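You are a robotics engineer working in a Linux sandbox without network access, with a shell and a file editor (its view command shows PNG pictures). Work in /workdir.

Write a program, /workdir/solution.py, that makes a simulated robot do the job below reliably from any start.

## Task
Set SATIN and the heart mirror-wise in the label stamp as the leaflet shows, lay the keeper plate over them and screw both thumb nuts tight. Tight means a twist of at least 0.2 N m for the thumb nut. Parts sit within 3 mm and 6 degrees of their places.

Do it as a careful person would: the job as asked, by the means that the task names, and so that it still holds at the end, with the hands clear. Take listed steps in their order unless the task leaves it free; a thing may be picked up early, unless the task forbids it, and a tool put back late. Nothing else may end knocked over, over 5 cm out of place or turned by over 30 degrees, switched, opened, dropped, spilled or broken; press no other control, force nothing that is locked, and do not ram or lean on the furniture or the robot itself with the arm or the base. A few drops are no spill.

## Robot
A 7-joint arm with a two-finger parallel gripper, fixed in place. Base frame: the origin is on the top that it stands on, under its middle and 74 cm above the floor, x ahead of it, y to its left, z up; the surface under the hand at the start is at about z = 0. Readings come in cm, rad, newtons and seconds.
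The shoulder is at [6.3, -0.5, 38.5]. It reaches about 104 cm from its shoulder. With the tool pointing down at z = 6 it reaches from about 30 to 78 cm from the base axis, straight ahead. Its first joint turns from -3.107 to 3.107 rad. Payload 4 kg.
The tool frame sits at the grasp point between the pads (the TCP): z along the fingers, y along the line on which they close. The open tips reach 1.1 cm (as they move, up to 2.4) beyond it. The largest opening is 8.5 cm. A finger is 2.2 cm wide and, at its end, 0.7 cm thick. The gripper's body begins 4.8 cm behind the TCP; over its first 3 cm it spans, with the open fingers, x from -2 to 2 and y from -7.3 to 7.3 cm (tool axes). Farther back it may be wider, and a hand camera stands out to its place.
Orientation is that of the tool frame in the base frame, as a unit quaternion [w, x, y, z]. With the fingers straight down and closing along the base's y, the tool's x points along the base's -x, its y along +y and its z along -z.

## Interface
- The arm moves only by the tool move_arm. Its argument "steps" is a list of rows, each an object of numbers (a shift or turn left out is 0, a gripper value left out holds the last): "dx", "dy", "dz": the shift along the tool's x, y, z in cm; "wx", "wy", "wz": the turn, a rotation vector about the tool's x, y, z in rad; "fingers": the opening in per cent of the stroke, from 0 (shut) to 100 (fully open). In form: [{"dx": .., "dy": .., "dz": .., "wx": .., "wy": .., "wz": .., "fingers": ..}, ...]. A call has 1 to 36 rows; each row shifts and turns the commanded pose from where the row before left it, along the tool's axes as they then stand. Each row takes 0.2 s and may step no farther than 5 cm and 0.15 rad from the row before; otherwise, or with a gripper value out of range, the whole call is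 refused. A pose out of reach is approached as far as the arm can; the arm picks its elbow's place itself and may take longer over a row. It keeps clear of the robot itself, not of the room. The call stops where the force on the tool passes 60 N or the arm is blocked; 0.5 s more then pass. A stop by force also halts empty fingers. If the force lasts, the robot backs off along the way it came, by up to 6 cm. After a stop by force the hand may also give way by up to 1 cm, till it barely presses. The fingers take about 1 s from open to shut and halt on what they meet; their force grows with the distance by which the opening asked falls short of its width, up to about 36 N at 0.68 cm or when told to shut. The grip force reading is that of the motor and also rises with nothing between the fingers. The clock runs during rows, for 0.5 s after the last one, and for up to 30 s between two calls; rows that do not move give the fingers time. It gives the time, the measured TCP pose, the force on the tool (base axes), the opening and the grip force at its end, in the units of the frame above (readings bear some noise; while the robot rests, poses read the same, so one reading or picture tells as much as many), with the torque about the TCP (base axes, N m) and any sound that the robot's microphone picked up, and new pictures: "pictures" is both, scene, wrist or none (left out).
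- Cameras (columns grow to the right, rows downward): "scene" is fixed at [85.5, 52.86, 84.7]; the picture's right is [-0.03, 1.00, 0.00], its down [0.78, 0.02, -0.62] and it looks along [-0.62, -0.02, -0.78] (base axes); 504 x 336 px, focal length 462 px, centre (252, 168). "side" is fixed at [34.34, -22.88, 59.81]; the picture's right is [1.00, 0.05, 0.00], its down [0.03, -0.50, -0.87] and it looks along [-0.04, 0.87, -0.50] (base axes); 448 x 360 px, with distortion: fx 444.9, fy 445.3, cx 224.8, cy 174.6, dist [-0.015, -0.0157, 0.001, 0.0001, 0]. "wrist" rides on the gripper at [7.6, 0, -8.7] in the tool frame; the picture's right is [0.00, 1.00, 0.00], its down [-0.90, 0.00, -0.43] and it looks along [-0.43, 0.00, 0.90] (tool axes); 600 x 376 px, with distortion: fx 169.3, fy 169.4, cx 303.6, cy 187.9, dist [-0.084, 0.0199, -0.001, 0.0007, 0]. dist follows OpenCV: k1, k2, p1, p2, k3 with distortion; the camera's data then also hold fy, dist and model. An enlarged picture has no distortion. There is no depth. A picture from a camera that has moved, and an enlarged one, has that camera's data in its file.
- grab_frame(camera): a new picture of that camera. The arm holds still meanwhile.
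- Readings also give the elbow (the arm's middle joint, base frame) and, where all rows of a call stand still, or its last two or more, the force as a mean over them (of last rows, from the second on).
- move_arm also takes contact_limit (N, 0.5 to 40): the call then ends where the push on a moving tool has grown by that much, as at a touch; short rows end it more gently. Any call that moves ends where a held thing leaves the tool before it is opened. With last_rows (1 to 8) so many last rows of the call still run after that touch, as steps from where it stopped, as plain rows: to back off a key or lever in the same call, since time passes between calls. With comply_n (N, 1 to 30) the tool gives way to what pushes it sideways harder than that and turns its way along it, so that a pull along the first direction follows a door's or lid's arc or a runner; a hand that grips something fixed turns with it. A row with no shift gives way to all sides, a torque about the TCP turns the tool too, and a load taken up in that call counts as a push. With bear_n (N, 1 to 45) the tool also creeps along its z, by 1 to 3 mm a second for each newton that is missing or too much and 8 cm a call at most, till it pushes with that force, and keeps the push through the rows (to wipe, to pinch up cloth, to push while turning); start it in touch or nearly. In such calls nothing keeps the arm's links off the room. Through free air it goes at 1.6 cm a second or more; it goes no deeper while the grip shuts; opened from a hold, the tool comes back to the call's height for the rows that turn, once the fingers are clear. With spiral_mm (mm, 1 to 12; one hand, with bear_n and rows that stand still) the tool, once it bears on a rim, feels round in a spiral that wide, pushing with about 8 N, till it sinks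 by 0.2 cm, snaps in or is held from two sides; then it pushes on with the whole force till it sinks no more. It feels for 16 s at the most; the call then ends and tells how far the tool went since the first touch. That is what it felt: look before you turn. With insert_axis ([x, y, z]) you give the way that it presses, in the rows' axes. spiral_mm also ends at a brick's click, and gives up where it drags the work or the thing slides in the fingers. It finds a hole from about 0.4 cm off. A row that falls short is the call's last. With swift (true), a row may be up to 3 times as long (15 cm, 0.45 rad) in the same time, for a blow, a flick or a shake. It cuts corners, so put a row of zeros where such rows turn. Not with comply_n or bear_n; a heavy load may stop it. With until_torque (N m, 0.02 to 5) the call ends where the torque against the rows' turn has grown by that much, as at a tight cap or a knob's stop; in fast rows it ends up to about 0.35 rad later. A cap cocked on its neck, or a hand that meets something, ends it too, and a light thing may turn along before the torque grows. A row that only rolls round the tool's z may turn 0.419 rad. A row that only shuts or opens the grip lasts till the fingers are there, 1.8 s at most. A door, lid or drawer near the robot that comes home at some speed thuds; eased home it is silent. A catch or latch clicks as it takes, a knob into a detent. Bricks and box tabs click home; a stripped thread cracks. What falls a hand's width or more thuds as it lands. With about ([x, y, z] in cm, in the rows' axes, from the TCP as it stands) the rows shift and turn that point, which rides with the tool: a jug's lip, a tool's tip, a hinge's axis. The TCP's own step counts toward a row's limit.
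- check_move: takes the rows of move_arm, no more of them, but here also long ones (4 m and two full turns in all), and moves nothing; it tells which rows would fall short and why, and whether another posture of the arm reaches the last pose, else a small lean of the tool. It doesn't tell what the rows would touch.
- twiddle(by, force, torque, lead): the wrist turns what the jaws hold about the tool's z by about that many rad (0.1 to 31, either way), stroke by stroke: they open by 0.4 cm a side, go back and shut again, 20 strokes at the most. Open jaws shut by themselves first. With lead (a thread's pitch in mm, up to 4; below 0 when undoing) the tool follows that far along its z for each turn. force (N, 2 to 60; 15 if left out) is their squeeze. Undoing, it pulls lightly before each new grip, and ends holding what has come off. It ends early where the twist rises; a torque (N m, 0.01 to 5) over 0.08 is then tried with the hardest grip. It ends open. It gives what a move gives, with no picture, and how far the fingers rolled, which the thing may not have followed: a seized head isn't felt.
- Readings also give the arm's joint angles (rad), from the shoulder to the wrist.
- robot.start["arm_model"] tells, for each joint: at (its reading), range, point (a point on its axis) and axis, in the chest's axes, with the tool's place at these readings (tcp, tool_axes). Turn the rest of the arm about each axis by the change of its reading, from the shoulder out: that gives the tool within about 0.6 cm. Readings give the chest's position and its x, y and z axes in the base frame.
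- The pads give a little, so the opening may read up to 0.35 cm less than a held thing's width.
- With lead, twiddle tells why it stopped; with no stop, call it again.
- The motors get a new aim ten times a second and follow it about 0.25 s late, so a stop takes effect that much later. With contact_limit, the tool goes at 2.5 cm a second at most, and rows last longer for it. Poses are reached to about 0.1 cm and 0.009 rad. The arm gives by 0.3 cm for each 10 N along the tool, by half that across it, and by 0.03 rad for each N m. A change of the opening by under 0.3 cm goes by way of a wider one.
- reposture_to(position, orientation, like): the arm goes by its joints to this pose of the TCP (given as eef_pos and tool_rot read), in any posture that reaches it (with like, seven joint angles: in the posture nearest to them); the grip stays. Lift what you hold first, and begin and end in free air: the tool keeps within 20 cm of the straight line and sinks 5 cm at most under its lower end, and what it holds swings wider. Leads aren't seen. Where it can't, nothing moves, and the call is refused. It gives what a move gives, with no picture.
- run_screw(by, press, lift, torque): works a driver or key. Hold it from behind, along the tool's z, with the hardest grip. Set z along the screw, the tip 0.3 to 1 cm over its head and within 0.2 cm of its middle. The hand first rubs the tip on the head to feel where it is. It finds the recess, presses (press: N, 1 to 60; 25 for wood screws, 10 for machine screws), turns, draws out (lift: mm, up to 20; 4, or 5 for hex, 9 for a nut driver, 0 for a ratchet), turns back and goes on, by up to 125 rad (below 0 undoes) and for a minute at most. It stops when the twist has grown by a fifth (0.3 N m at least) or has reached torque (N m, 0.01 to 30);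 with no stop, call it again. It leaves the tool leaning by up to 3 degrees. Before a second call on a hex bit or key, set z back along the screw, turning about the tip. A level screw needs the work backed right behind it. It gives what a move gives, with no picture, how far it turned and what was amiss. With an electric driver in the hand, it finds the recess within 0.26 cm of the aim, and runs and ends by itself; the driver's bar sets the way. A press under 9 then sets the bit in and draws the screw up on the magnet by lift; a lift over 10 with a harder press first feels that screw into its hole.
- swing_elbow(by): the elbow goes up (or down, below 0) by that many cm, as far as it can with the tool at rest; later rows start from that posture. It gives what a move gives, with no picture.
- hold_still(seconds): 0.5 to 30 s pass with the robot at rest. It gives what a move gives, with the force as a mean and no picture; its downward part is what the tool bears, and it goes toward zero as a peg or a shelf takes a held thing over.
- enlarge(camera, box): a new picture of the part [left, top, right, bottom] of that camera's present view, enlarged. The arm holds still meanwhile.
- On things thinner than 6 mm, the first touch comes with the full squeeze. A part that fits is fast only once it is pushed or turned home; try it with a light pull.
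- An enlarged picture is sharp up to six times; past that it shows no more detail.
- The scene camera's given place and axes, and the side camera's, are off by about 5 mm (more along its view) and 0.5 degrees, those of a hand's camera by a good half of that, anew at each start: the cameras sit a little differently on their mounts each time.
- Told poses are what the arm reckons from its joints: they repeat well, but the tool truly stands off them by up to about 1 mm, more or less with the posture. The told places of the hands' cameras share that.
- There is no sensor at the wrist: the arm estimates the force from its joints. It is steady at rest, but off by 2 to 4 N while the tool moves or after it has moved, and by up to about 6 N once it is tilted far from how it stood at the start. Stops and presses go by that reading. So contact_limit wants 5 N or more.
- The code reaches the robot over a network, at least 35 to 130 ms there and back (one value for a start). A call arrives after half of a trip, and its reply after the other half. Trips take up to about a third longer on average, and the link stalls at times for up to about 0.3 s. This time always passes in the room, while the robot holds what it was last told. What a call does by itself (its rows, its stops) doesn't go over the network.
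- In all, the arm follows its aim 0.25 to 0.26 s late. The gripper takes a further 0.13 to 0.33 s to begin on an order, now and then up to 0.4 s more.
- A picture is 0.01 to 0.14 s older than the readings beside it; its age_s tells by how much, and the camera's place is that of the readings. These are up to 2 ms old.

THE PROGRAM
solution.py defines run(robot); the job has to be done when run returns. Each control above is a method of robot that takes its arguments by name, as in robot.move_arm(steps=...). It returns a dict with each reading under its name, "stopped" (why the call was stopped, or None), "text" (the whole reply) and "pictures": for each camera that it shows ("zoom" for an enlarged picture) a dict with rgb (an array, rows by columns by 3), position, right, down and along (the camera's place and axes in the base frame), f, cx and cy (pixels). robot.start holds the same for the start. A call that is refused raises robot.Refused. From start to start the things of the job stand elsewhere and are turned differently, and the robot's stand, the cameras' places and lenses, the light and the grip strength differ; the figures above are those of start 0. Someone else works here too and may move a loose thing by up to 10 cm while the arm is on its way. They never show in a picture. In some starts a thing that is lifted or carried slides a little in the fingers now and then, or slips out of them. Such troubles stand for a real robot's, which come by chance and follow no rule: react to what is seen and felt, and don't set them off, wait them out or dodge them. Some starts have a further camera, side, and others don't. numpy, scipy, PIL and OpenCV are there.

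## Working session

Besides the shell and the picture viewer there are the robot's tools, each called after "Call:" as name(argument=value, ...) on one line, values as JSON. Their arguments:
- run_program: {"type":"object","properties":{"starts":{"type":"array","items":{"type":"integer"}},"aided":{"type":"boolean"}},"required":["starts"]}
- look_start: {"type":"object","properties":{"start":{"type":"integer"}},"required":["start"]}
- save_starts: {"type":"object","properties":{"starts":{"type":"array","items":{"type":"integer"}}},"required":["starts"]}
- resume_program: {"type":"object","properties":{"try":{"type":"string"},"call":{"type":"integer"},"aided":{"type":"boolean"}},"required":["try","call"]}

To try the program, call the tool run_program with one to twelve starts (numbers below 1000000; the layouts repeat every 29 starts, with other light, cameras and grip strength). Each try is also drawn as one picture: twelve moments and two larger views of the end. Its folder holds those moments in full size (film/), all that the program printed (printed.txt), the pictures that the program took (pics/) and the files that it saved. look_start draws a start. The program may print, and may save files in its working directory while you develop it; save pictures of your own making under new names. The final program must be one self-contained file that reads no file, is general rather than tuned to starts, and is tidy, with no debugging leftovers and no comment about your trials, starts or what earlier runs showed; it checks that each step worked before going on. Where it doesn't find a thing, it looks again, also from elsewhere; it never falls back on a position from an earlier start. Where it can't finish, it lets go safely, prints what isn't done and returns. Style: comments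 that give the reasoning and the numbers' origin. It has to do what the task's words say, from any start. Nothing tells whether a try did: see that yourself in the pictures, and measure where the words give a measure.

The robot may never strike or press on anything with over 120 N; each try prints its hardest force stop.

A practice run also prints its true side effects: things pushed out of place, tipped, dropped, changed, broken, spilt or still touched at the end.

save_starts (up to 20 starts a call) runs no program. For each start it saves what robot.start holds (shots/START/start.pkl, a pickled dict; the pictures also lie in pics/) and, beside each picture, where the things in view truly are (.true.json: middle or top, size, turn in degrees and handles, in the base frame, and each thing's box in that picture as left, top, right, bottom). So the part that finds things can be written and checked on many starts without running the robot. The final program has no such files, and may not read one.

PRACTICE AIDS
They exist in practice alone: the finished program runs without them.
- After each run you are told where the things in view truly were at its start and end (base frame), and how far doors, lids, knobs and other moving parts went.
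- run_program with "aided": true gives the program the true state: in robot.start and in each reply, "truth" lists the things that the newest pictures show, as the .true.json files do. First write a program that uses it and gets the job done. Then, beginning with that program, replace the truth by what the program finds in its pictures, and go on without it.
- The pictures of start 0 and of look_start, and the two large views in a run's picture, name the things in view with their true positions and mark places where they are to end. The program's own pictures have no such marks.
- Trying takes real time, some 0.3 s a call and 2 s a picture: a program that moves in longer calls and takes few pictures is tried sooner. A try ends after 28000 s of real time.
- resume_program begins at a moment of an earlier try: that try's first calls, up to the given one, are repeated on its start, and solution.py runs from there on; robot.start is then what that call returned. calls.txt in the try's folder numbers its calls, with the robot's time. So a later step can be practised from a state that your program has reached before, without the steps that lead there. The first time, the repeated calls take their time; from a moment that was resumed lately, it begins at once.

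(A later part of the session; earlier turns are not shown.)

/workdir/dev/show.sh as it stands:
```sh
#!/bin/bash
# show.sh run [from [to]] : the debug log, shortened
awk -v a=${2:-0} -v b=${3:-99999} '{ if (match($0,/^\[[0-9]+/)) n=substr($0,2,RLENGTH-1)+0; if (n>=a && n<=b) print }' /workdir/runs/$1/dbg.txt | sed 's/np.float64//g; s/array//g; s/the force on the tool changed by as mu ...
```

Call:
run_program(starts=[1,2,3,5,10,13,16,18,20,23,25,26], aided=true)

```text
start 1: the program ran to its end; ended at 986 s after 448 calls; force stops 0; side effects: none; picture: runs/015_start1/film.png
truly, at the start (base frame, cm): type holder middle [34.8, 7.4, 3.8], turned 136.0 degrees; letter s block middle [61.3, 33.7, 2.7], turned -162.0 degrees; letter a block middle [45.5, -1.5, 2.7], turned 133.0 degrees; letter t block middle [60.5, 10.1, 2.7], turned -94.0 degrees; letter i block middle [71.7, 32.3, 2.7], turned -26.0 degrees; letter n block middle [39.6, 16.1, 2.7], turned 41.0 degrees; heart block middle [64.3, 19.2, 2.7], turned 82.0 degrees; keeper plate middle [38.5, -13.1, 2.7], turned -135.0 degrees; thumb nut middle [46.8, -13.9, 2.0], turned 31.0 degrees; thumb nut middle [45.0, 9.8, 2.0], turned -46.0 degrees; stamp leaflet middle [70.6, -16.9, 14.5], turned -135.0 degrees; stamp kit board middle [57.6, -3.9, 1.2], turned -135.0 degrees
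truly, at the end (base frame, cm): type holder middle [53.8, 0.4, 3.9], turned 136.0 degrees; letter s block middle [50.9, 3.2, 4.3], turned 136.0 degrees; letter a block middle [52.0, 2.1, 4.3], turned 136.0 degrees; letter t block middle [53.2, 1.0, 4.3], turned 136.0 degrees; letter i block middle [54.3, -0.1, 4.3], turned -43.0 degrees; letter n block middle [55.5, -1.3, 4.3], turned -43.0 degrees; heart block middle [56.7, -2.4, 4.3], turned 137.0 degrees; keeper plate middle [53.7, 0.4, 5.0], turned 136.0 degrees; thumb nut middle [58.7, -4.2, 6.1], turned 46.0 degrees; thumb nut middle [49.0, 5.0, 6.1], turned -85.0 degrees; stamp kit board middle [57.6, -3.9, 1.2], turned -135.0 degrees; stamp leaflet middle [70.6, -16.9, 14.5], turned -135.0 degrees
[103] the T block is no longer where it was.
[254] the thumb nut has slid too far in the fingers.
[275] the thumb nut has slid too far in the fingers.
[292] the thumb nut has slid too far in the fingers.
[309] the thumb nut has slid too far in the fingers.
[446] Done: SATIN and the heart are set, the keeper plate is on an

start 2: the program ran to its end; ended at 1515 s after 570 calls; force stops 0; side effects: none; picture: runs/015_start2/film.png
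truly, at the start (base frame, cm): type holder middle [53.6, 20.1, 3.9], turned 160.0 degrees; letter s block middle [65.9, 10.6, 2.7], turned 87.0 degrees; letter a block middle [74.5, 20.4, 2.7], turned 154.0 degrees; letter t block middle [57.3, -0.1, 2.7], turned 100.0 degrees; letter i block middle [70.0, 29.0, 2.7], turned -164.0 degrees; letter n block middle [43.3, 0.4, 2.7], turned 27.0 degrees; heart block middle [73.9, 39.1, 2.7], turned -67.0 degrees; keeper plate middle [45.6, -6.0, 2.7], turned -135.0 degrees; thumb nut middle [32.5, -6.6, 2.0], turned 23.0 degrees; thumb nut middle [40.8, 9.8, 2.0], turned 167.0 degrees; stamp kit board middle [64.7, 3.2, 1.2], turned -135.0 degrees
truly, at the end (base frame, cm): type holder middle [53.6, 20.1, 3.9], turned 160.0 degrees; letter s block middle [49.8, 21.5, 4.3], turned -20.0 degrees; letter a block middle [51.3, 20.9, 4.3], turned 160.0 degrees; letter t block middle [52.8, 20.4, 4.3], turned 160.0 degrees; letter i block middle [54.3, 19.8, 4.3], turned 160.0 degrees; letter n block middle [55.8, 19.2, 4.3], turned 160.0 degrees; heart block middle [57.4, 18.7, 4.3], turned 160.0 degrees; keeper plate middle [53.6, 20.1, 5.0], turned 160.0 degrees; thumb nut middle [47.3, 22.4, 6.1], turned 49.0 degrees; thumb nut middle [59.9, 17.8, 6.1], turned 142.0 degrees; stamp kit board middle [64.7, 3.2, 1.2], turned -135.0 degrees; stamp leaflet middle [77.7, -9.8, 14.5], turned -135.0 degrees; red scrunchie middle [86.5, 42.7, 1.4], its own corners [[86.1, 45.5, 1.4], [83.7, 42.7, 1.3], [87.0, 39.8, 1.3], [89.3, 42.2, 1.4]], 71% lying open
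[160] the N block slipped out of the fingers.
[223] the heart block slipped out of the fingers.
[277] the keeper plate slipped out of the fingers.
[296] the fingers missed the keeper plate.
[311] the fingers missed the keeper plate.
[393] the fingers missed the thumb nut.
[407] the thumb nut slipped out of the fingers.
[568] Done: SATIN and the heart are set, the keeper plate is on an

start 3: the program ran to its end; ended at 938 s after 386 calls; force stops 0; side effects: none; picture: runs/015_start3/film.png
truly, at the start (base frame, cm): type holder middle [54.1, 14.4, 3.7], turned 97.0 degrees; letter s block middle [39.2, 44.4, 2.7], turned -25.0 degrees; letter a block middle [66.4, 22.1, 2.7], turned -156.0 degrees; letter t block middle [57.7, 38.2, 2.7], turned 90.0 degrees; letter i block middle [41.3, 32.4, 2.7], turned 22.0 degrees; letter n block middle [57.1, 44.4, 2.7], turned 90.0 degrees; heart block middle [52.3, 31.2, 2.7], turned 137.0 degrees; keeper plate middle [72.4, 34.9, 2.7], turned -1.0 degrees; thumb nut middle [73.9, 14.3, 2.0], turned 159.0 degrees; thumb nut middle [70.6, 20.4, 2.0], turned -38.0 degrees; stamp kit board middle [52.5, 42.2, 1.2], turned -1.0 degrees; stamp leaflet middle [52.7, 60.6, 14.5], turned -1.0 degrees
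truly, at the end (base frame, cm): type holder middle [56.1, 23.3, 3.9], turned 59.0 degrees; letter s block middle [58.2, 26.8, 4.3], turned 59.0 degrees; letter a block middle [57.4, 25.4, 4.3], turned 59.0 degrees; letter t block middle [56.6, 24.0, 4.3], turned 59.0 degrees; letter i block middle [55.7, 22.6, 4.3], turned 59.0 degrees; letter n block middle [54.9, 21.3, 4.3], turned 59.0 degrees; heart block middle [54.1, 19.9, 4.3], turned 59.0 degrees; keeper plate middle [56.1, 23.4, 5.0], turned 59.0 degrees; thumb nut middle [52.7, 17.5, 6.1], turned 157.0 degrees; thumb nut middle [59.5, 29.0, 6.1], turned -83.0 degrees; stamp kit board middle [52.5, 42.2, 1.2], turned -1.0 degrees; stamp leaflet middle [52.7, 60.6, 14.5], turned -1.0 degrees; teal scrunchie middle [95.8, 18.5, 1.4], its own corners [[93.3, 17.3, 1.5], [97.5, 16.1, 1.3], [97.8, 20.5, 1.3], [93.2, 19.8, 1.4]], 71% lying open
[49] the type holder slipped out of the fingers.
[384] Done: SATIN and the heart are set, the keeper plate is on an

start 5: the program ran to its end; ended at 1486 s after 602 calls; force stops 0; side effects: none; picture: runs/015_start5/film.png
truly, at the start (base frame, cm): type holder middle [40.1, 9.5, 3.9], turned 155.0 degrees; letter s block middle [51.0, 15.8, 2.7], turned 77.0 degrees; letter a block middle [32.9, -8.8, 2.7], turned 72.0 degrees; letter t block middle [78.7, 28.0, 1.0], turned -157.0 degrees; letter i block middle [54.8, 24.4, 2.7], turned 2.0 degrees; letter n block middle [73.9, 22.7, 2.7], turned 23.0 degrees; heart block middle [66.7, 4.3, 2.7], turned -103.0 degrees; keeper plate middle [38.0, -14.3, 2.7], turned -135.0 degrees; thumb nut middle [58.6, -5.3, 2.0], turned -68.0 degrees; thumb nut middle [25.3, -5.0, 2.0], turned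 95.0 degrees; stamp kit board middle [57.2, -5.3, 1.2], turned -135.0 degrees; stamp leaflet middle [70.1, -18.4, 14.5], turned -135.0 degrees
truly, at the end (base frame, cm): type holder middle [43.1, 6.5, 3.9], turned 155.0 degrees; letter s block middle [39.5, 8.2, 4.3], turned -26.0 degrees; letter a block middle [40.9, 7.6, 4.3], turned 154.0 degrees; letter t block middle [42.4, 6.9, 4.3], turned 154.0 degrees; letter i block middle [43.8, 6.2, 4.3], turned -26.0 degrees; letter n block middle [45.3, 5.5, 4.3], turned 154.0 degrees; heart block middle [46.7, 4.8, 4.3], turned 155.0 degrees; keeper plate middle [43.0, 6.5, 5.4], turned 154.0 degrees; thumb nut middle [37.0, 9.4, 6.0], turned 51.0 degrees; thumb nut middle [49.1, 3.6, 7.0], turned -145.0 degrees; stamp kit board middle [57.2, -5.3, 1.2], turned -135.0 degrees; stamp leaflet middle [70.1, -18.4, 14.5], turned -135.0 degrees
[95] the A block slipped out of the fingers.
[338] the thumb nut slipped out of the fingers.
[347] the thumb nut is no longer where it was.
[351] the thumb nut is no longer where it was.
[355] the thumb nut is no longer where it was.
[359] the thumb nut is no longer where it was.
[363] the thumb nut is no longer where it was.
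[376] the fingers missed the thumb nut.
[600] Stopped: the job gets no further. Not done: screw a thumb nu

start 10: the program ran to its end; ended at 1276 s after 482 calls; force stops 0; side effects: none; picture: runs/015_start10/film.png
truly, at the start (base frame, cm): type holder middle [49.5, 15.4, 3.9], turned 83.0 degrees; letter s block middle [39.1, 26.1, 2.7], turned -113.0 degrees; letter a block middle [24.1, 27.1, 1.4], turned -171.0 degrees; letter t block middle [58.4, 30.2, 2.7], turned -26.0 degrees; letter i block middle [58.0, 35.6, 2.7], turned -19.0 degrees; letter n block middle [38.6, 35.5, 2.7], turned 131.0 degrees; heart block middle [39.8, 12.3, 2.7], turned 15.0 degrees; keeper plate middle [82.1, 25.0, 2.7], turned -1.0 degrees; thumb nut middle [81.6, 11.4, 2.0], turned 33.0 degrees; thumb nut middle [58.0, 13.6, 2.0], turned -116.0 degrees; ribbon reel middle [18.6, 30.0, 1.5], turned 0.0 degrees; hair pin tin middle [10.4, 30.0, 1.4], turned 0.0 degrees; order tray middle [14.5, 25.5, 0.6], turned 0.0 degrees; red scrunchie middle [18.6, 21.0, 1.4], its own corners [[16.9, 18.7, 1.4], [20.5, 19.0, 1.3], [20.3, 23.4, 1.3], [16.9, 23.3, 1.4]], 72% lying open; pink hair claw middle [10.4, 21.0, 1.9], turned 0.0 degrees; left window handle middle [26.5, 67.9, 60.7], turned to 0.0 degrees (shut 0.0, open 90.0)
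truly, at the end (base frame, cm): type holder middle [49.4, 15.4, 3.9], turned 83.0 degrees; letter s block middle [49.9, 19.3, 4.3], turned -97.0 degrees; letter a block middle [49.8, 17.7, 4.3], turned 83.0 degrees; letter t block middle [49.5, 16.1, 4.3], turned 83.0 degrees; letter i block middle [49.3, 14.5, 4.3], turned 83.0 degrees; letter n block middle [49.2, 12.9, 4.3], turned 83.0 degrees; heart block middle [49.0, 11.4, 4.3], turned 83.0 degrees; keeper plate middle [49.4, 15.5, 5.8], turned 83.0 degrees; thumb nut middle [48.5, 9.1, 8.0], turned 21.0 degrees; thumb nut middle [50.3, 22.0, 5.9], turned 57.0 degrees; stamp kit board middle [62.2, 32.4, 1.2], turned -1.0 degrees; red scrunchie middle [18.6, 21.0, 1.4], its own corners [[16.9, 18.7, 1.4], [20.5, 19.0, 1.3], [20.3, 23.4, 1.3], [16.9, 23.3, 1.4]], 72% lying open; ribbon reel middle [18.6, 30.0, 1.5], turned 0.0 degrees; order tray middle [14.5, 25.5, 0.6], turned 0.0 degrees; stamp leaflet middle [62.6, 50.8, 14.5], turned -1.0 degrees; pink hair claw middle [10.4, 21.0, 1.9], turned 0.0 degrees
truly, parts that move: left window handle turns from 0 (shut) to 90 (open) degrees: 0 at the start, 0 to 0 on the way, 0 at the end
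[365] the holder is no longer where it was.
[390] the holder is no longer where it was.
[404] the holder is no longer where it was.
[420] the holder is no longer where it was.
[434] the holder is no longer where it was.
[448] the holder is no longer where it was.
[462] the holder is no longer where it was.
[476] the holder is no longer where it was.
[480] Stopped: the job gets no further. Not done: screw a thumb nu

start 13: the program ran to its end; ended at 1001 s after 394 calls; force stops 0; side effects: none; picture: runs/015_start13/film.png
truly, at the start (base frame, cm): type holder middle [40.5, 26.9, 3.9], turned 107.0 degrees; letter s block middle [16.9, 22.7, 2.7], turned -117.0 degrees; letter a block middle [59.1, 29.5, 2.7], turned 68.0 degrees; letter t block middle [25.5, 22.2, 2.7], turned -152.0 degrees; letter i block middle [24.5, 44.0, 2.7], turned 58.0 degrees; letter n block middle [47.9, 43.7, 2.7], turned -124.0 degrees; heart block middle [4.0, 33.6, 1.7], turned 85.0 degrees; keeper plate middle [62.4, 37.3, 2.7], turned 0.0 degrees; thumb nut middle [57.4, 17.5, 2.0], turned -134.0 degrees; thumb nut middle [64.9, 43.5, 2.0], turned 60.0 degrees; stamp kit board middle [42.4, 44.3, 1.2], turned 0.0 degrees
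truly, at the end (base frame, cm): type holder middle [40.4, 27.3, 3.9], turned 107.0 degrees; letter s block middle [39.3, 31.2, 4.3], turned -74.0 degrees; letter a block middle [39.7, 29.6, 4.3], turned 106.0 degrees; letter t block middle [40.2, 28.1, 4.3], turned 106.0 degrees; letter i block middle [40.6, 26.6, 4.3], turned 106.0 degrees; letter n block middle [41.1, 25.0, 4.3], turned -74.0 degrees; heart block middle [41.6, 23.5, 4.3], turned 106.0 degrees; keeper plate middle [40.4, 27.3, 5.0], turned 106.0 degrees; thumb nut middle [38.5, 33.7, 6.1], turned -164.0 degrees; thumb nut middle [42.3, 20.9, 6.1], turned 33.0 degrees; stamp kit board middle [42.4, 44.3, 1.2], turned 0.0 degrees; stamp leaflet middle [42.4, 62.7, 14.5], turned 0.0 degrees
[392] Done: SATIN and the heart are set, the keeper plate is on an

start 16: the program ran to its end; ended at 985 s after 407 calls; force stops 0; side effects: none; picture: runs/015_start16/film.png
truly, at the start (base frame, cm): type holder middle [38.4, 25.8, 3.9], turned 174.0 degrees; letter s block middle [25.2, 27.5, 2.7], turned -12.0 degrees; letter a block middle [56.1, 19.6, 2.7], turned 99.0 degrees; letter t block middle [19.7, 23.4, 2.7], turned -50.0 degrees; letter i block middle [23.1, 45.7, 2.7], turned -160.0 degrees; letter n block middle [45.5, 39.1, 2.7], turned 158.0 degrees; heart block middle [63.6, 25.3, 2.7], turned -104.0 degrees; keeper plate middle [72.2, 37.4, 2.7], turned 0.0 degrees; thumb nut middle [72.0, 44.2, 2.0], turned -137.0 degrees; thumb nut middle [62.9, 19.0, 2.0], turned 124.0 degrees
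truly, at the end (base frame, cm): type holder middle [38.4, 25.7, 3.9], turned 174.0 degrees; letter s block middle [34.3, 26.1, 4.3], turned -6.0 degrees; letter a block middle [35.9, 26.0, 4.3], turned 174.0 degrees; letter t block middle [37.5, 25.8, 4.3], turned 174.0 degrees; letter i block middle [39.1, 25.6, 4.3], turned 174.0 degrees; letter n block middle [40.7, 25.5, 4.3], turned 174.0 degrees; heart block middle [42.4, 25.3, 4.3], turned 174.0 degrees; keeper plate middle [38.4, 25.6, 5.0], turned -6.0 degrees; thumb nut middle [45.0, 25.0, 6.1], turned -145.0 degrees; thumb nut middle [31.7, 26.4, 6.1], turned 96.0 degrees; stamp kit board middle [52.2, 44.3, 1.2], turned 0.0 degrees; red scrunchie middle [8.6, 31.0, 1.4], its own corners [[7.0, 28.7, 1.4], [10.6, 29.0, 1.3], [10.3, 33.4, 1.3], [7.0, 33.3, 1.4]], 71% lying open; ribbon reel middle [8.6, 40.0, 1.5], turned 0.0 degrees; stamp leaflet middle [52.2, 62.7, 14.5], turned 0.0 degrees; order tray middle [4.5, 35.5, 0.6], turned 0.0 degrees; pink hair claw middle [0.4, 31.0, 1.9], turned 0.0 degrees
[69] the A block slipped out of the fingers.
[405] Done: SATIN and the heart are set, the keeper plate is on an

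start 18: the program ran to its end; ended at 520 s after 275 calls; force stops 0; side effects: none; picture: runs/015_start18/film.png
truly, at the start (base frame, cm): type holder middle [64.0, -7.2, 3.9], turned -67.0 degrees; letter s block middle [40.3, 7.7, 2.7], turned 39.0 degrees; letter a block middle [37.7, -5.3, 2.7], turned -101.0 degrees; letter t block middle [33.6, -3.6, 2.7], turned 75.0 degrees; letter i block middle [56.1, 10.7, 2.7], turned 176.0 degrees; letter n block middle [51.6, -27.1, 2.7], turned -70.0 degrees; heart block middle [33.6, 13.7, 1.7], turned -132.0 degrees; keeper plate middle [77.3, -25.3, 2.7], turned -45.0 degrees; thumb nut middle [61.9, -30.2, 2.0], turned 121.0 degrees; thumb nut middle [46.5, -15.4, 2.0], turned 147.0 degrees; stamp kit board middle [68.2, -6.1, 1.2], turned -45.0 degrees
truly, at the end (base frame, cm): type holder middle [64.0, -7.2, 3.9], turned -67.0 degrees; letter s block middle [65.5, -11.0, 4.3], turned -67.0 degrees; letter a block middle [64.9, -9.5, 4.3], turned -66.0 degrees; letter t block middle [51.9, -8.0, 2.7], turned 0.0 degrees; letter i block middle [56.1, 10.7, 2.7], turned 176.0 degrees; letter n block middle [51.6, -27.1, 2.7], turned -70.0 degrees; heart block middle [33.6, 13.7, 1.7], turned -132.0 degrees; keeper plate middle [77.3, -25.3, 2.7], turned -45.0 degrees; thumb nut middle [61.9, -30.2, 2.0], turned 121.0 degrees; thumb nut middle [46.5, -15.4, 2.0], turned 147.0 degrees; stamp kit board middle [68.2, -6.1, 1.2], turned -45.0 degrees; stamp leaflet middle [81.3, 6.8, 14.5], turned -45.0 degrees; red scrunchie middle [28.0, 15.8, 1.4], its own corners [[25.2, 15.4, 1.4], [28.0, 13.0, 1.3], [30.9, 16.3, 1.3], [28.5, 18.6, 1.4]], 71% lying open; ribbon reel middle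 [34.4, 22.2, 1.5], turned -45.0 degrees; order tray middle [28.3, 21.9, 0.6], turned -45.0 degrees; pink hair claw middle [22.2, 21.6, 1.9], turned -45.0 degrees
[130] the arm fell short of where it was sent (None).
[145] the arm fell short of where it was sent (None).
[160] the arm fell short of where it was sent (None).
[175] the arm fell short of where it was sent (None).
[191] the arm fell short of where it was sent (None).
[207] the arm fell short of where it was sent (None).
[222] the arm fell short of where it was sent (None).
[237] the arm fell short of where it was sent (None).
[252] the arm fell short of where it was sent (None).
[267] the arm fell short of where it was sent (None).
[267] Stopped: the arm fell short of where it was sent (None). Not

start 20: the program ran to its end; ended at 114 s after 52 calls; force stops 0; side effects: none; picture: runs/015_start20/film.png
truly, at the start (base frame, cm): type holder middle [69.2, 27.6, 3.9], turned 44.0 degrees; letter s block middle [54.1, 30.6, 2.7], turned -34.0 degrees; letter a block middle [72.9, 19.7, 2.7], turned 145.0 degrees; letter t block middle [89.2, 30.3, 2.7], turned -157.0 degrees; letter i block middle [69.9, 14.6, 2.7], turned 144.0 degrees; letter n block middle [63.8, 39.1, 2.7], turned -132.0 degrees; heart block middle [48.5, 17.1, 2.7], turned -112.0 degrees; keeper plate middle [52.6, 0.5, 2.7], turned -132.0 degrees; thumb nut middle [75.6, 8.5, 2.0], turned 59.0 degrees; thumb nut middle [42.2, -3.2, 2.0], turned -66.0 degrees; stamp leaflet middle [84.9, -1.7, 14.5], turned -132.0 degrees; stamp kit board middle [71.3, 10.7, 1.2], turned -132.0 degrees; satin scarf middle [33.0, -28.3, 1.9], its own corners [[34.7, -20.6, 0.0], [22.8, -27.5, 0.0], [33.5, -45.5, 0.5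], [46.3, -26.0, 0.0]], 33% lying open; teal scrunchie middle [23.1, -3.0, 1.4], its own corners [[24.0, -0.4, 1.5], [20.2, -2.6, 1.3], [23.1, -5.8, 1.3], [25.9, -2.1, 1.4]], 71% lying open
truly, at the end (base frame, cm): type holder middle [63.7, 23.9, 3.9], turned 44.0 degrees; letter s block middle [54.1, 30.6, 2.7], turned -34.0 degrees; letter a block middle [72.9, 19.7, 2.7], turned 145.0 degrees; letter t block middle [89.2, 30.3, 2.7], turned -157.0 degrees; letter i block middle [69.9, 14.6, 2.7], turned 144.0 degrees; letter n block middle [63.8, 39.1, 2.7], turned -132.0 degrees; heart block middle [48.5, 17.1, 2.7], turned -112.0 degrees; keeper plate middle [52.6, 0.5, 2.7], turned -132.0 degrees; thumb nut middle [75.6, 8.5, 2.0], turned 59.0 degrees; thumb nut middle [42.2, -3.2, 2.0], turned -66.0 degrees; stamp kit board middle [71.3, 10.7, 1.2], turned -132.0 degrees; stamp leaflet middle [84.9, -1.7, 14.5], turned -132.0 degrees; red scrunchie middle [93.6, 49.8, 1.4], its own corners [[93.2, 52.5, 1.4], [90.8, 49.8, 1.3], [94.1, 46.9, 1.3], [96.4, 49.3, 1.4]], 71% lying open; ribbon reel middle [100.0, 43.4, 1.5], turned -135.0 degrees
[47] the arm fell short of where it was sent (None).
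[48] there is no room to put the type holder down.
[48] there is no room to put the type holder down.
[48] there is no room to put the type holder down.
[48] there is no room to put the type holder down.
[48] there is no room to put the type holder down.
[48] there is no room to put the type holder down.
[48] there is no room to put the type holder down.
[48] there is no room to put the type holder down.
[48] there is no room to put the type holder down.
[48] there is no room to put the type holder down.
[48] there is no room to put the type holder down.
[48] there is no room to put the type holder down.
[48] there is no room to put the type holder down.
[48] there is no room to put the type holder down.
[48] there is no room to put the type holder down.
[48] there is no room to put the type holder down.
[48] there is no room to put the type holder down.
[48] Stopped: there is no room to put the type holder down. Not d

start 23: the program ran to its end; ended at 1131 s after 421 calls; force stops 0; side effects: none; picture: runs/015_start23/film.png
truly, at the start (base frame, cm): type holder middle [36.9, 55.8, 3.9], turned -83.0 degrees; letter s block middle [-4.4, 44.6, 2.7], turned 72.0 degrees; letter a block middle [49.4, 58.6, 2.7], turned -33.0 degrees; letter t block middle [8.3, 42.6, 2.7], turned -63.0 degrees; letter i block middle [26.4, 65.7, 2.7], turned -23.0 degrees; letter n block middle [24.2, 59.7, 2.7], turned 114.0 degrees; heart block middle [2.5, 31.5, 1.6], turned -44.0 degrees; keeper plate middle [39.3, 76.7, 2.7], turned 45.0 degrees; thumb nut middle [28.9, 40.5, 2.0], turned -165.0 degrees; thumb nut middle [19.5, 66.7, 2.0], turned 76.0 degrees
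truly, at the end (base frame, cm): type holder middle [36.8, 55.8, 3.9], turned -83.0 degrees; letter s block middle [37.3, 51.8, 4.3], turned 96.0 degrees; letter a block middle [37.1, 53.3, 4.3], turned -84.0 degrees; letter t block middle [36.9, 54.9, 4.3], turned -84.0 degrees; letter i block middle [36.7, 56.5, 4.3], turned -84.0 degrees; letter n block middle [36.6, 58.1, 4.3], turned 96.0 degrees; heart block middle [36.4, 59.7, 4.3], turned -84.0 degrees; keeper plate middle [36.8, 55.9, 5.0], turned 96.0 degrees; thumb nut middle [36.0, 62.4, 6.1], turned -165.0 degrees; thumb nut middle [37.6, 49.1, 6.1], turned -12.0 degrees; stamp kit board middle [20.2, 67.5, 1.2], turned 45.0 degrees; stamp leaflet middle [7.2, 80.5, 14.5], turned 45.0 degrees
[419] Done: SATIN and the heart are set, the keeper plate is on an

start 25: the program ran to its end; ended at 237 s after 92 calls; force stops 0; side effects: none; picture: runs/015_start25/film.png
truly, at the start (base frame, cm): type holder middle [56.3, 10.0, 3.8], turned -65.0 degrees; letter s block middle [19.2, 33.1, 1.6], turned 73.0 degrees; letter a block middle [57.7, 39.0, 2.7], turned -95.0 degrees; letter t block middle [27.5, 38.5, 2.7], turned -82.0 degrees; letter i block middle [33.1, 27.0, 2.7], turned 106.0 degrees; letter n block middle [38.4, 26.5, 2.7], turned -100.0 degrees; heart block middle [19.5, 25.8, 1.2], turned 9.0 degrees; keeper plate middle [78.0, 30.2, 2.7], turned 0.0 degrees; thumb nut middle [51.6, 27.1, 2.0], turned 108.0 degrees; thumb nut middle [65.2, 41.8, 2.0], turned -10.0 degrees; stamp kit board middle [58.0, 37.3, 1.2], turned 0.0 degrees
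truly, at the end (base frame, cm): type holder middle [62.4, 19.1, 3.9], turned -65.0 degrees; letter s block middle [19.2, 33.1, 1.6], turned 73.0 degrees; letter a block middle [57.7, 39.0, 2.7], turned -95.0 degrees; letter t block middle [27.5, 38.5, 2.7], turned -82.0 degrees; letter i block middle [33.1, 27.0, 2.7], turned 106.0 degrees; letter n block middle [38.4, 26.5, 2.7], turned -100.0 degrees; heart block middle [19.5, 25.8, 1.2], turned 9.0 degrees; keeper plate middle [78.0, 30.2, 2.7], turned 0.0 degrees; thumb nut middle [51.6, 27.1, 2.0], turned 108.0 degrees; thumb nut middle [65.2, 41.8, 2.0], turned -10.0 degrees; stamp kit board middle [58.0, 37.3, 1.2], turned 0.0 degrees; stamp leaflet middle [58.1, 55.7, 14.5], turned 0.0 degrees; teal scrunchie middle [100.8, 13.5, 1.4], its own corners [[98.3, 12.3, 1.5], [102.5, 11.1, 1.3], [102.8, 15.5, 1.3], [98.2, 14.8, 1.4]], 71% lying open
[87] the arm fell short of where it was sent (None).
[88] there is no room to put the type holder down.
[88] there is no room to put the type holder down.
[88] there is no room to put the type holder down.
[88] there is no room to put the type holder down.
[88] there is no room to put the type holder down.
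[88] there is no room to put the type holder down.
[88] there is no room to put the type holder down.
[88] there is no room to put the type holder down.
[88] there is no room to put the type holder down.
[88] there is no room to put the type holder down.
[88] there is no room to put the type holder down.
[88] there is no room to put the type holder down.
[88] there is no room to put the type holder down.
[88] there is no room to put the type holder down.
[88] there is no room to put the type holder down.
[88] there is no room to put the type holder down.
[88] there is no room to put the type holder down.
[88] Stopped: there is no room to put the type holder down. Not d

start 26: the program ran to its end; ended at 931 s after 353 calls; force stops 0; side effects: none; picture: runs/015_start26/film.png
truly, at the start (base frame, cm): type holder middle [40.5, 44.3, 3.9], turned 179.0 degrees; letter s block middle [28.2, 41.4, 2.7], turned 133.0 degrees; letter a block middle [66.4, 29.9, 2.7], turned -109.0 degrees; letter t block middle [41.2, 19.9, 2.7], turned -41.0 degrees; letter i block middle [16.4, 38.7, 2.7], turned -144.0 degrees; letter n block middle [41.2, 28.0, 2.7], turned 112.0 degrees; heart block middle [30.1, 34.0, 2.7], turned 128.0 degrees; keeper plate middle [71.3, 35.4, 2.7], turned -1.0 degrees; thumb nut middle [52.6, 16.3, 2.0], turned 105.0 degrees; thumb nut middle [61.8, 18.8, 2.0], turned 95.0 degrees; stamp kit board middle [51.4, 42.8, 1.2], turned -1.0 degrees; stamp leaflet middle [51.8, 61.2, 14.5], turned -1.0 degrees
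truly, at the end (base frame, cm): type holder middle [40.6, 44.3, 3.9], turned 179.0 degrees; letter s block middle [36.5, 44.3, 4.3], turned -1.0 degrees; letter a block middle [38.1, 44.3, 4.3], turned 179.0 degrees; letter t block middle [39.7, 44.3, 4.3], turned 179.0 degrees; letter i block middle [41.3, 44.2, 4.3], turned 179.0 degrees; letter n block middle [42.9, 44.2, 4.3], turned -1.0 degrees; heart block middle [44.5, 44.2, 4.3], turned 179.0 degrees; keeper plate middle [40.6, 44.2, 5.0], turned -2.0 degrees; thumb nut middle [33.9, 44.4, 6.1], turned 69.0 degrees; thumb nut middle [47.2, 44.2, 6.1], turned 119.0 degrees; stamp kit board middle [51.4, 42.8, 1.2], turned -1.0 degrees; stamp leaflet middle [51.8, 61.2, 14.5], turned -1.0 degrees; ribbon reel middle [8.6, 40.0, 1.5], turned 0.0 degrees; red scrunchie middle [8.6, 31.0, 1.4], its own corners [[7.0, 28.7, 1.4], [10.6, 29.0, 1.3], [10.3, 33.4, 1.3], [7.0, 33.3, 1.4]], 71% lying open; order tray middle [4.5, 35.5, 0.6], turned 0.0 degrees; hair pin tin middle [0.4, 40.0, 1.4], turned 0.0 degrees
[217] the thumb nut has slid too far in the fingers.
[351] Done: SATIN and the heart are set, the keeper plate is on an
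```

```bash
cd /workdir; W=200 dev/show.sh 015_start20 36 48 | head -14; sed -n 44,49p runs/015_start20/log.txt | cut -c1-230; echo; W=200 dev/show.sh 015_start25 76 88 | head -10;  sed -n 85,89p runs/015_start25/log.txt | cut -c1-230; echo; W=200 dev/show.sh 015_start18 112 146 | head -24; sed -n 128,132p runs/015_start18/log.txt | cut -c1-230
```

```text
[36 78s] upright S 0.9
[36 78s] examine block [53.7 30.8 1.2] -> S block [53.99 30.73 1.2 ] yaw -34.4 tilt 0.0 | true letter s block off [-0.11 0.13 0.02] yaw -34.0 tilt 0
[36 78s] spot_nuts [(0.88, 42.0, -3.0, 1.0), (0.6, 75.0, 8.0, 1.0), (0.49, 54.0, 31.0, 1.0), (0.43, 54.0, 7.0, 1.0), (0.4, 89.0, 30.0, 1.0), (0.4, 47.0, -1.0, 1.0), (0.38, 63.0, 39.0, 1.0), (0.38, 48.
[36 78s] spot_patches [(0.09, 68.0, 15.0, 1.0), (0.09, 60.0, 25.0, 1.0), (0.09, 48.0, 0.0, 1.0), (0.09, 75.0, 9.0, 1.0), (0.09, 32.0, 11.0, 1.0), (0.09, 52.0, 32.0, 1.0), (0.09, 30.0, 9.0, 1.0), (0.09
[38 87s] flat nut [42.22 -3.13 1.2 ] yaw -0.0 tilt 0.0 0.78 [0.78, 0.0]
[38 87s] examine thumb nut [42. -3.1 1.2] -> thumb nut [42.22 -3.13 1.2 ] yaw -0.0 tilt 0.0 | true thumb nut off [ 0.02 0.07 -0. ] yaw -66.0 tilt 0
[40 90s] flat nut [75.63 8.65 1.2 ] yaw 0.0 tilt 0.0 0.71 [0.71, 0.0]
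[40 90s] examine thumb nut [75.5 8.5 1.2] -> thumb nut [75.63 8.65 1.2 ] yaw 0.0 tilt 0.0 | true thumb nut off [ 0.03 0.15 -0. ] yaw 59.0 tilt 0
[40 90s] plan type holder ((0.0), 8.4, 0.0, 'pick', ([ 0.413, 68.929, 3.506, 0.001, 0.003, 0.359]), 'place', ([ 0.392, 61.839, 3.503, 0. , 0. , 0.38 ]), 'tilt', 0.0)
[42 93s] confirm type holder 0.71 | true type holder off [-0.17 0.05 -0. ] yaw 44.0 tilt 0
[46 100s] picked type holder 6.99 32.5
[47 101s] PRINT Trying again: the arm fell short of where it was sent (None).
[48 103s] PRINT Trying again: there is no room to put the type holder down.
[48 103s] PRINT Trying again: there is no room to put the type holder down.
43 move_arm {'steps': 2} clock=94.1 eef_pos=[69.06, 27.59, 7.48] force=[0.6, 0.4, 0.0] torque=[-0.1, 0.01, 0.05] grip_width=8.52 grasp_force=0.1 stopped=None
44 move_arm {'steps': 11, 'contact_limit': 9.0} clock=96.9 eef_pos=[69.08, 27.59, 3.44] force=[3.2, -1.0, -1.3] torque=[0.14, 0.12, 0.06] grip_width=8.52 grasp_force=0.0 stopped=None
45 move_arm {'steps': 1} clock=99.0 eef_pos=[69.11, 27.59, 3.48] force=[1.2, 0.0, -0.8] torque=[0.15, -0.25, -0.11] grip_width=6.99 grasp_force=32.3 stopped=None
46 move_arm {'steps': 2} clock=100.0 eef_pos=[68.54, 27.38, 3.53] force=[-0.1, -1.2, -10.1] torque=[0.1, -0.29, -0.06] grip_width=6.99 grasp_force=32.5 stopped=None
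47 move_arm {'steps': 4} clock=101.4 eef_pos=[63.7, 23.85, 6.44] force=[2.1, 0.9, -9.6] torque=[0.09, -0.1, 0.04] grip_width=6.99 grasp_force=32.9 stopped=None
48 move_arm {'steps': 3} clock=102.8 eef_pos=[63.66, 23.83, 11.16] force=[1.4, -1.7, -13.2] torque=[0.28, -0.12, -0.01] grip_width=6.99 grasp_force=32.4 stopped=None

[78 190s] any [20.68 32.52 1.47] yaw 73.2 tilt 75.6 0.59
[78 190s] examine block [19.6 33. 1.2] -> block [20.68 32.52 1.47] yaw 73.2 tilt 75.6 | true letter s block off [ 0.07 -0.16 0.25] yaw 73.0 tilt 70
[80 202s] upright T 0.81
[80 202s] examine block [27.3 38.7 1.2] -> T block [27.36 38.45 1.21] yaw -82.2 tilt 0.0 | true letter t block off [-0.14 -0.05 0.03] yaw -82.0 tilt 0
[80 202s] plan type holder ((0.04), 8.4, 0.0, 'pick', ([ 0.198, 51.169, 3.499, 0.02 , -0.001, -1.339]), 'place', ([ 0.327, 59.317, 3.503, 0. , 0. , -1.468]), 'tilt', 0.0)
[82 216s] confirm type holder 0.77 | true type holder off [-0.13 -0.01 0.11] yaw -65.0 tilt 2
[86 222s] picked type holder 6.99 21.3
[87 225s] PRINT Trying again: the arm fell short of where it was sent (None).
[88 226s] PRINT Trying again: there is no room to put the type holder down.
[88 226s] PRINT Trying again: there is no room to put the type holder down.
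84 move_arm {'steps': 11, 'contact_limit': 9.0} clock=219.6 eef_pos=[56.15, 10.06, 3.59] force=[0.8, 0.2, 0.9] torque=[-0.01, 0.47, 0.22] grip_width=8.51 grasp_force=0.0 stopped=None
85 move_arm {'steps': 1} clock=221.5 eef_pos=[56.2, 10.08, 3.6] force=[2.8, 1.8, 0.6] torque=[-0.16, 0.16, 0.2] grip_width=6.99 grasp_force=21.7 stopped=None
86 move_arm {'steps': 2} clock=222.5 eef_pos=[56.01, 10.01, 4.48] force=[0.1, 0.1, -14.9] torque=[0.08, 0.18, -0.11] grip_width=6.99 grasp_force=21.3 stopped=None
87 move_arm {'steps': 5} clock=224.9 eef_pos=[62.28, 19.08, 5.71] force=[-1.0, 1.3, -15.2] torque=[-0.03, 0.02, 0.03] grip_width=6.99 grasp_force=21.5 stopped=None
88 move_arm {'steps': 3} clock=226.3 eef_pos=[62.23, 19.1, 10.66] force=[0.3, 0.5, -15.5] torque=[-0.06, 0.14, -0.13] grip_width=6.99 grasp_force=21.2 stopped=None

[112 233s] holder 0.79 [-0.031 -0.01 0.02 0.004 0.001 0.002]
[115 238s] lowered [-0.265 0.017 0.055] [-0.7 0.8 7. ]
[121 246s] holder 0.7 [ 0.072 -0.089 -0.047 0. -0.001 -0. ]
[122 246s] seated S block 0.86 [ 0.008 0.005 -0.027 0.016 -0.012 0.006] ('S', 0.9085308313369751)
[122 246s] seated A block 0.9 [-0.029 -0.017 -0.031 -0.021 0.004 0.006] ('A', 0.9359382390975952)
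[122 246s] plan T block ((0.04), 3.8, 0.0, 'pick', ([-0.146, 27.675, 4.639, -0. , -0. , 1.468]), 'place', ([-0.131, 58.539, 6.258, 0.006, -0.01 , -1.034]), 'tilt', 0.01)
[124 254s] confirm T block 0.78 | true letter t block off [-0.09 -0. -0. ] yaw 76.0 tilt 0
[129 262s] picked T block 2.41 23.5
[130 266s] PRINT Trying again: the arm fell short of where it was sent (None).
[132 273s] in hand T block [0.89, 0.87] [ 0.009 0.067 0.131 -0.002 -0.005 -0.001]
[138 282s] upright T 0.82
[138 282s] examine block [51.8 -8. 1.2] -> T block [51.82 -7.92 1.2 ] yaw -0.0 tilt 0.0 | true letter t block off [0.02 0.08 0.02] yaw 0.0 tilt 0
[138 282s] plan T block ((0.0), 3.8, 0.0, 'pick', ([-0.173, 45.945, 4.64 , 0. , -0. , 0.173]), 'place', ([-0.131, 58.539, 6.258, 0.006, -0.01 , -1.034]), 'tilt', 0.01)
[140 284s] confirm T block 0.88 | true letter t block off [-0.05 0.04 0.01] yaw 0.0 tilt 0
[144 290s] picked T block 2.41 23.9
[145 292s] PRINT Trying again: the arm fell short of where it was sent (None).
127 move_arm {'steps': 2} clock=258.7 eef_pos=[33.29, -4.13, 4.56] force=[0.1, 1.8, 0.7] torque=[-0.05, 0.04, 0.15] grip_width=3.83 grasp_force=0.0 stopped=None
128 move_arm {'steps': 1} clock=260.1 eef_pos=[33.29, -4.13, 4.56] force=[0.5, 1.5, 1.2] torque=[-0.03, 0.07, 0.19] grip_width=2.41 grasp_force=24.0 stopped=None
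129 move_arm {'steps': 3} clock=261.6 eef_pos=[33.21, -4.18, 9.1] force=[1.4, 0.3, -1.6] torque=[-0.16, 0.19, 0.07] grip_width=2.41 grasp_force=23.5 stopped=None
130 move_arm {'steps': 20} clock=266.5 eef_pos=[60.8, -7.02, 10.93] force=[3.0, 0.2, -0.2] torque=[-0.04, 0.49, 0.11] grip_width=2.41 grasp_force=23.9 stopped=None
131 move_arm {'steps': 8} clock=273.2 eef_pos=[51.18, -7.88, 8.13] force=[1.9, 0.0, 1.0] torque=[0.11, 0.07, 0.0] grip_width=2.41 grasp_force=23.8 stopped=None
```

```bash
cd /workdir; W=190 dev/show.sh 015_start10 300 392 | grep -v "STOP twiddle" | head -60
```

```text
[302 658s] holder 0.56 [ 0.252 -0.058 0.03 -0.001 0. 0.005]
[303 658s] nut gap 0.48 [0.129 0.048 1.353] expected 0.75 [1.4000000000000004]
[306 726s] twiddle 16.406 6 dz -0.1 xy [-0.104 0.213] 16.4 [0.05, 0.21, -0.06]
[309 731s] holder 0.57 [ 0.281 -0.189 0.023 0.001 0.001 0.034]
[310 731s] nut gap 0.51 [0.094 0.519 1.097] expected 0.42 [1.3000000000000007]
[312 738s] holder 0.66 [-0.284 0.093 -0.017 0.001 -0. -0.01 ]
[313 738s] nut gap 0.38 [0.081 0.459 1.007] expected 0.42 [1.3000000000000007]
[315 742s] holder 0.48 [ 0.101 0.095 -0.022 0.001 0.001 -0.001]
[316 742s] nut gap 0.46 [-0.065 0.056 1.948] expected 0.42 [1.3000000000000007]
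[319 810s] twiddle 15.359 6 dz -0.07 xy [-0.032 -0.142] 15.4 [0.04, -0.01, -0.08]
[322 815s] holder 0.62 [ 0.334 -0.196 0.003 0.001 0. 0.01 ]
[323 815s] nut gap 0.49 [0.027 0.132 0.453] expected 0.44 [1.3000000000000007]
[329 884s] twiddle 14.312 6 dz 0.19 xy [-0.341 -0.163] 29.7 [0.1, -0.01, 0.01]
[332 890s] holder 0.68 [0.033 0.026 0.008 0. 0. 0.002]
[333 890s] nut gap 0.44 [0.074 0.872 1.08 ] expected 0.16 [1.3000000000000007]
[335 896s] holder 0.62 [-0.751 0.117 0.053 -0.001 0.001 -0.02 ]
[336 896s] nut gap 0.3 [ 0.181 0.786 -0.189] expected 0.16 [1.3000000000000007]
[338 901s] holder 0.47 [ 0.459 -0.009 -0.016 0.001 0. 0. ]
[339 901s] nut gap 0.27 [-0.128 0.112 1.174] expected 0.16 [1.3000000000000007]
[344 928s] twiddle 4.328 3 dz 0.31 xy [-0.149 -0.085] 34.0 [0.09, -0.04, -0.06]
[347 931s] holder 0.63 [-0.383 -0.116 0.046 0.002 -0. 0.008]
[348 931s] nut gap 0.84 [-0.002 0.036 -0.064] expected 0.07 [-0.09999999999999964]
[356 969s] twiddle 4.416 4 the twist at the wrist rose to the torque asked for dz -0.02 xy [0.011 0.08 ] 38.4 [0.17, 0.32, -0.1]
[359 973s] holder 0.48 [ 0.132 0.058 -0.056 0.002 -0. -0.002]
[360 973s] nut gap 0.35 [ 0.042 0.252 -0.228] expected 0.07 [1.9000000000000004]
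[362 979s] holder 0.57 [-0.265 0.039 0.018 -0.001 -0. 0.005]
[363 979s] nut gap 0.31 [0.042 0.32 0.572] expected 0.07 [1.9000000000000004]
[365 984s] holder 0.39 [0. 0. 0. 0. 0. 0.]
[365 984s] PRINT Trying again: the holder is no longer where it was.
[369 998s] calibrate [-0.126 -0.289 0.155 0.004 0.004 0.002] [49.35 15.12 2.8 ] yaw 83.7 tilt 1.1
[369 998s] print 0.52
[369 998s] print 0.65
[369 998s] examine type holder [49.3 15.1 2.9] -> type holder [49.35 15.12 2.8 ] yaw -96.3 tilt 1.1 | true type holder off [-0.05 -0.26 0. ] yaw 83.0 tilt 0
[371 1000s] holder 0.52 [-0.474 -0.227 0.002 -0.002 -0. -0.041]
[371 1000s] seated keeper plate 0.54 [ 0.183 0.003 0.009 -0.003 -0.01 0.002] 
[373 1002s] holder 0.55 [ 0.231 0.052 0.019 -0. -0. -0.001]
[374 1002s] nut gap 0.66 [ 0.043 0.006 -0.067] expected 0.07 [-0.1999999999999993]
[377 1051s] twiddle 4.032 6 the twist at the wrist rose to the torque asked for dz 0.06 xy [ 0.015 -0.094] 38.0 [0.16, 0.05, -0.09]
[380 1053s] holder 0.54 [-0.004 0.128 0.01 0.002 -0.001 0.03 ]
[381 1053s] nut gap 0.76 [-0.008 0.011 -0.293] expected 0.0 [-0.1999999999999993]
[387 1103s] twiddle 2.286 6 the twist at the wrist rose to the torque asked for dz 0.08 xy [ 0.065 -0.078] 40.3 [0.09, 0.2, -0.07]
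[390 1106s] holder 0.44 [0. 0. 0. 0. 0. 0.]
[390 1106s] PRINT Trying again: the holder is no longer where it was.
```

```bash
cd /workdir; sed -n 129,132p runs/015_start18/calls.txt | cut -c1-600; grep -E "^(10[5-9]|11[0-1]|14[3-6]|160|175) " runs/015_start18/log.txt | cut -c1-200; ls runs/015_start18 runs/015_start18/film | head -30; tail -5 runs/015_start18/printed.txt
```

```text
129 261.6 s move_arm
130 266.5 s move_arm
131 273.2 s move_arm
132 273.3 s enlarge
105 move_arm {'steps': 3} clock=226.3 eef_pos=[37.72, -4.82, 9.08] force=[1.6, 1.3, -0.9] torque=[-0.16, 0.32, 0.0] grip_width=2.41 grasp_force=23.8 stopped=None
106 move_arm {'steps': 10} clock=228.9 eef_pos=[64.39, -8.9, 11.53] force=[1.2, 1.0, 0.5] torque=[-0.1, 0.21, -0.03] grip_width=2.41 grasp_force=23.4 stopped=None
107 enlarge {'camera': 'wrist', 'box': [237, 167, 373, 252]} clock=None eef_pos=None force=None torque=None grip_width=None grasp_force=None stopped=None
108 enlarge {'camera': 'wrist', 'box': [156, 106, 451, 291]} clock=None eef_pos=None force=None torque=None grip_width=None grasp_force=None stopped=None
109 move_arm {'steps': 2} clock=230.2 eef_pos=[64.51, -8.65, 11.47] force=[0.3, 0.7, 0.0] torque=[-0.07, 0.02, -0.06] grip_width=2.41 grasp_force=23.3 stopped=None
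110 move_arm {'steps': 12, 'contact_limit': 9.0} clock=233.2 eef_pos=[64.5, -8.61, 7.33] force=[1.6, 0.8, -0.1] torque=[0.03, 0.18, 0.09] grip_width=2.41 grasp_force=23.9 stopped=None
111 enlarge {'camera': 'wrist', 'box': [235, 168, 372, 254]} clock=None eef_pos=None force=None torque=None grip_width=None grasp_force=None stopped=None
143 move_arm {'steps': 1} clock=288.9 eef_pos=[51.16, -7.91, 4.72] force=[2.3, -0.3, 1.9] torque=[-0.1, 0.33, 0.17] grip_width=2.41 grasp_force=24.3 stopped=None
144 move_arm {'steps': 3} clock=290.1 eef_pos=[51.2, -7.88, 9.22] force=[1.6, -1.0, -0.9] torque=[0.19, 0.26, 0.07] grip_width=2.41 grasp_force=23.9 stopped=None
145 move_arm {'steps': 10} clock=292.3 eef_pos=[60.93, -7.46, 11.03] force=[1.4, 0.7, -1.7] torque=[-0.18, 0.28, 0.06] grip_width=2.41 grasp_force=23.9 stopped=None
146 move_arm {'steps': 8} clock=299.1 eef_pos=[51.21, -7.96, 8.23] force=[2.6, 0.7, -1.3] torque=[-0.05, 0.16, 0.17] grip_width=2.41 grasp_force=24.4 stopped=None
160 move_arm {'steps': 10} clock=317.7 eef_pos=[61.09, -7.48, 11.02] force=[0.0, 0.1, -1.0] torque=[-0.01, -0.05, -0.07] grip_width=2.41 grasp_force=23.7 stopped=None
175 move_arm {'steps': 10} clock=343.7 eef_pos=[61.04, -7.59, 10.91] force=[0.6, 0.1, -1.0] torque=[-0.09, 0.02, -0.12] grip_width=2.41 grasp_force=24.2 stopped=None
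runs/015_start18:
calls.txt
dbg.txt
film
film.png
log.txt
pics
pics.txt
printed.txt
solution.py

runs/015_start18/film:
00_0s.png
01_26s.png
02_56s.png
03_87s.png
04_125s.png
05_160s.png
06_194s.png
07_246s.png
08_290s.png
09_363s.png
10_432s.png
11_520s.png
[222] the arm fell short of where it was sent (None).
[237] the arm fell short of where it was sent (None).
[252] the arm fell short of where it was sent (None).
[267] the arm fell short of where it was sent (None).
[267] Stopped: the arm fell short of where it was sent (None). Not
```

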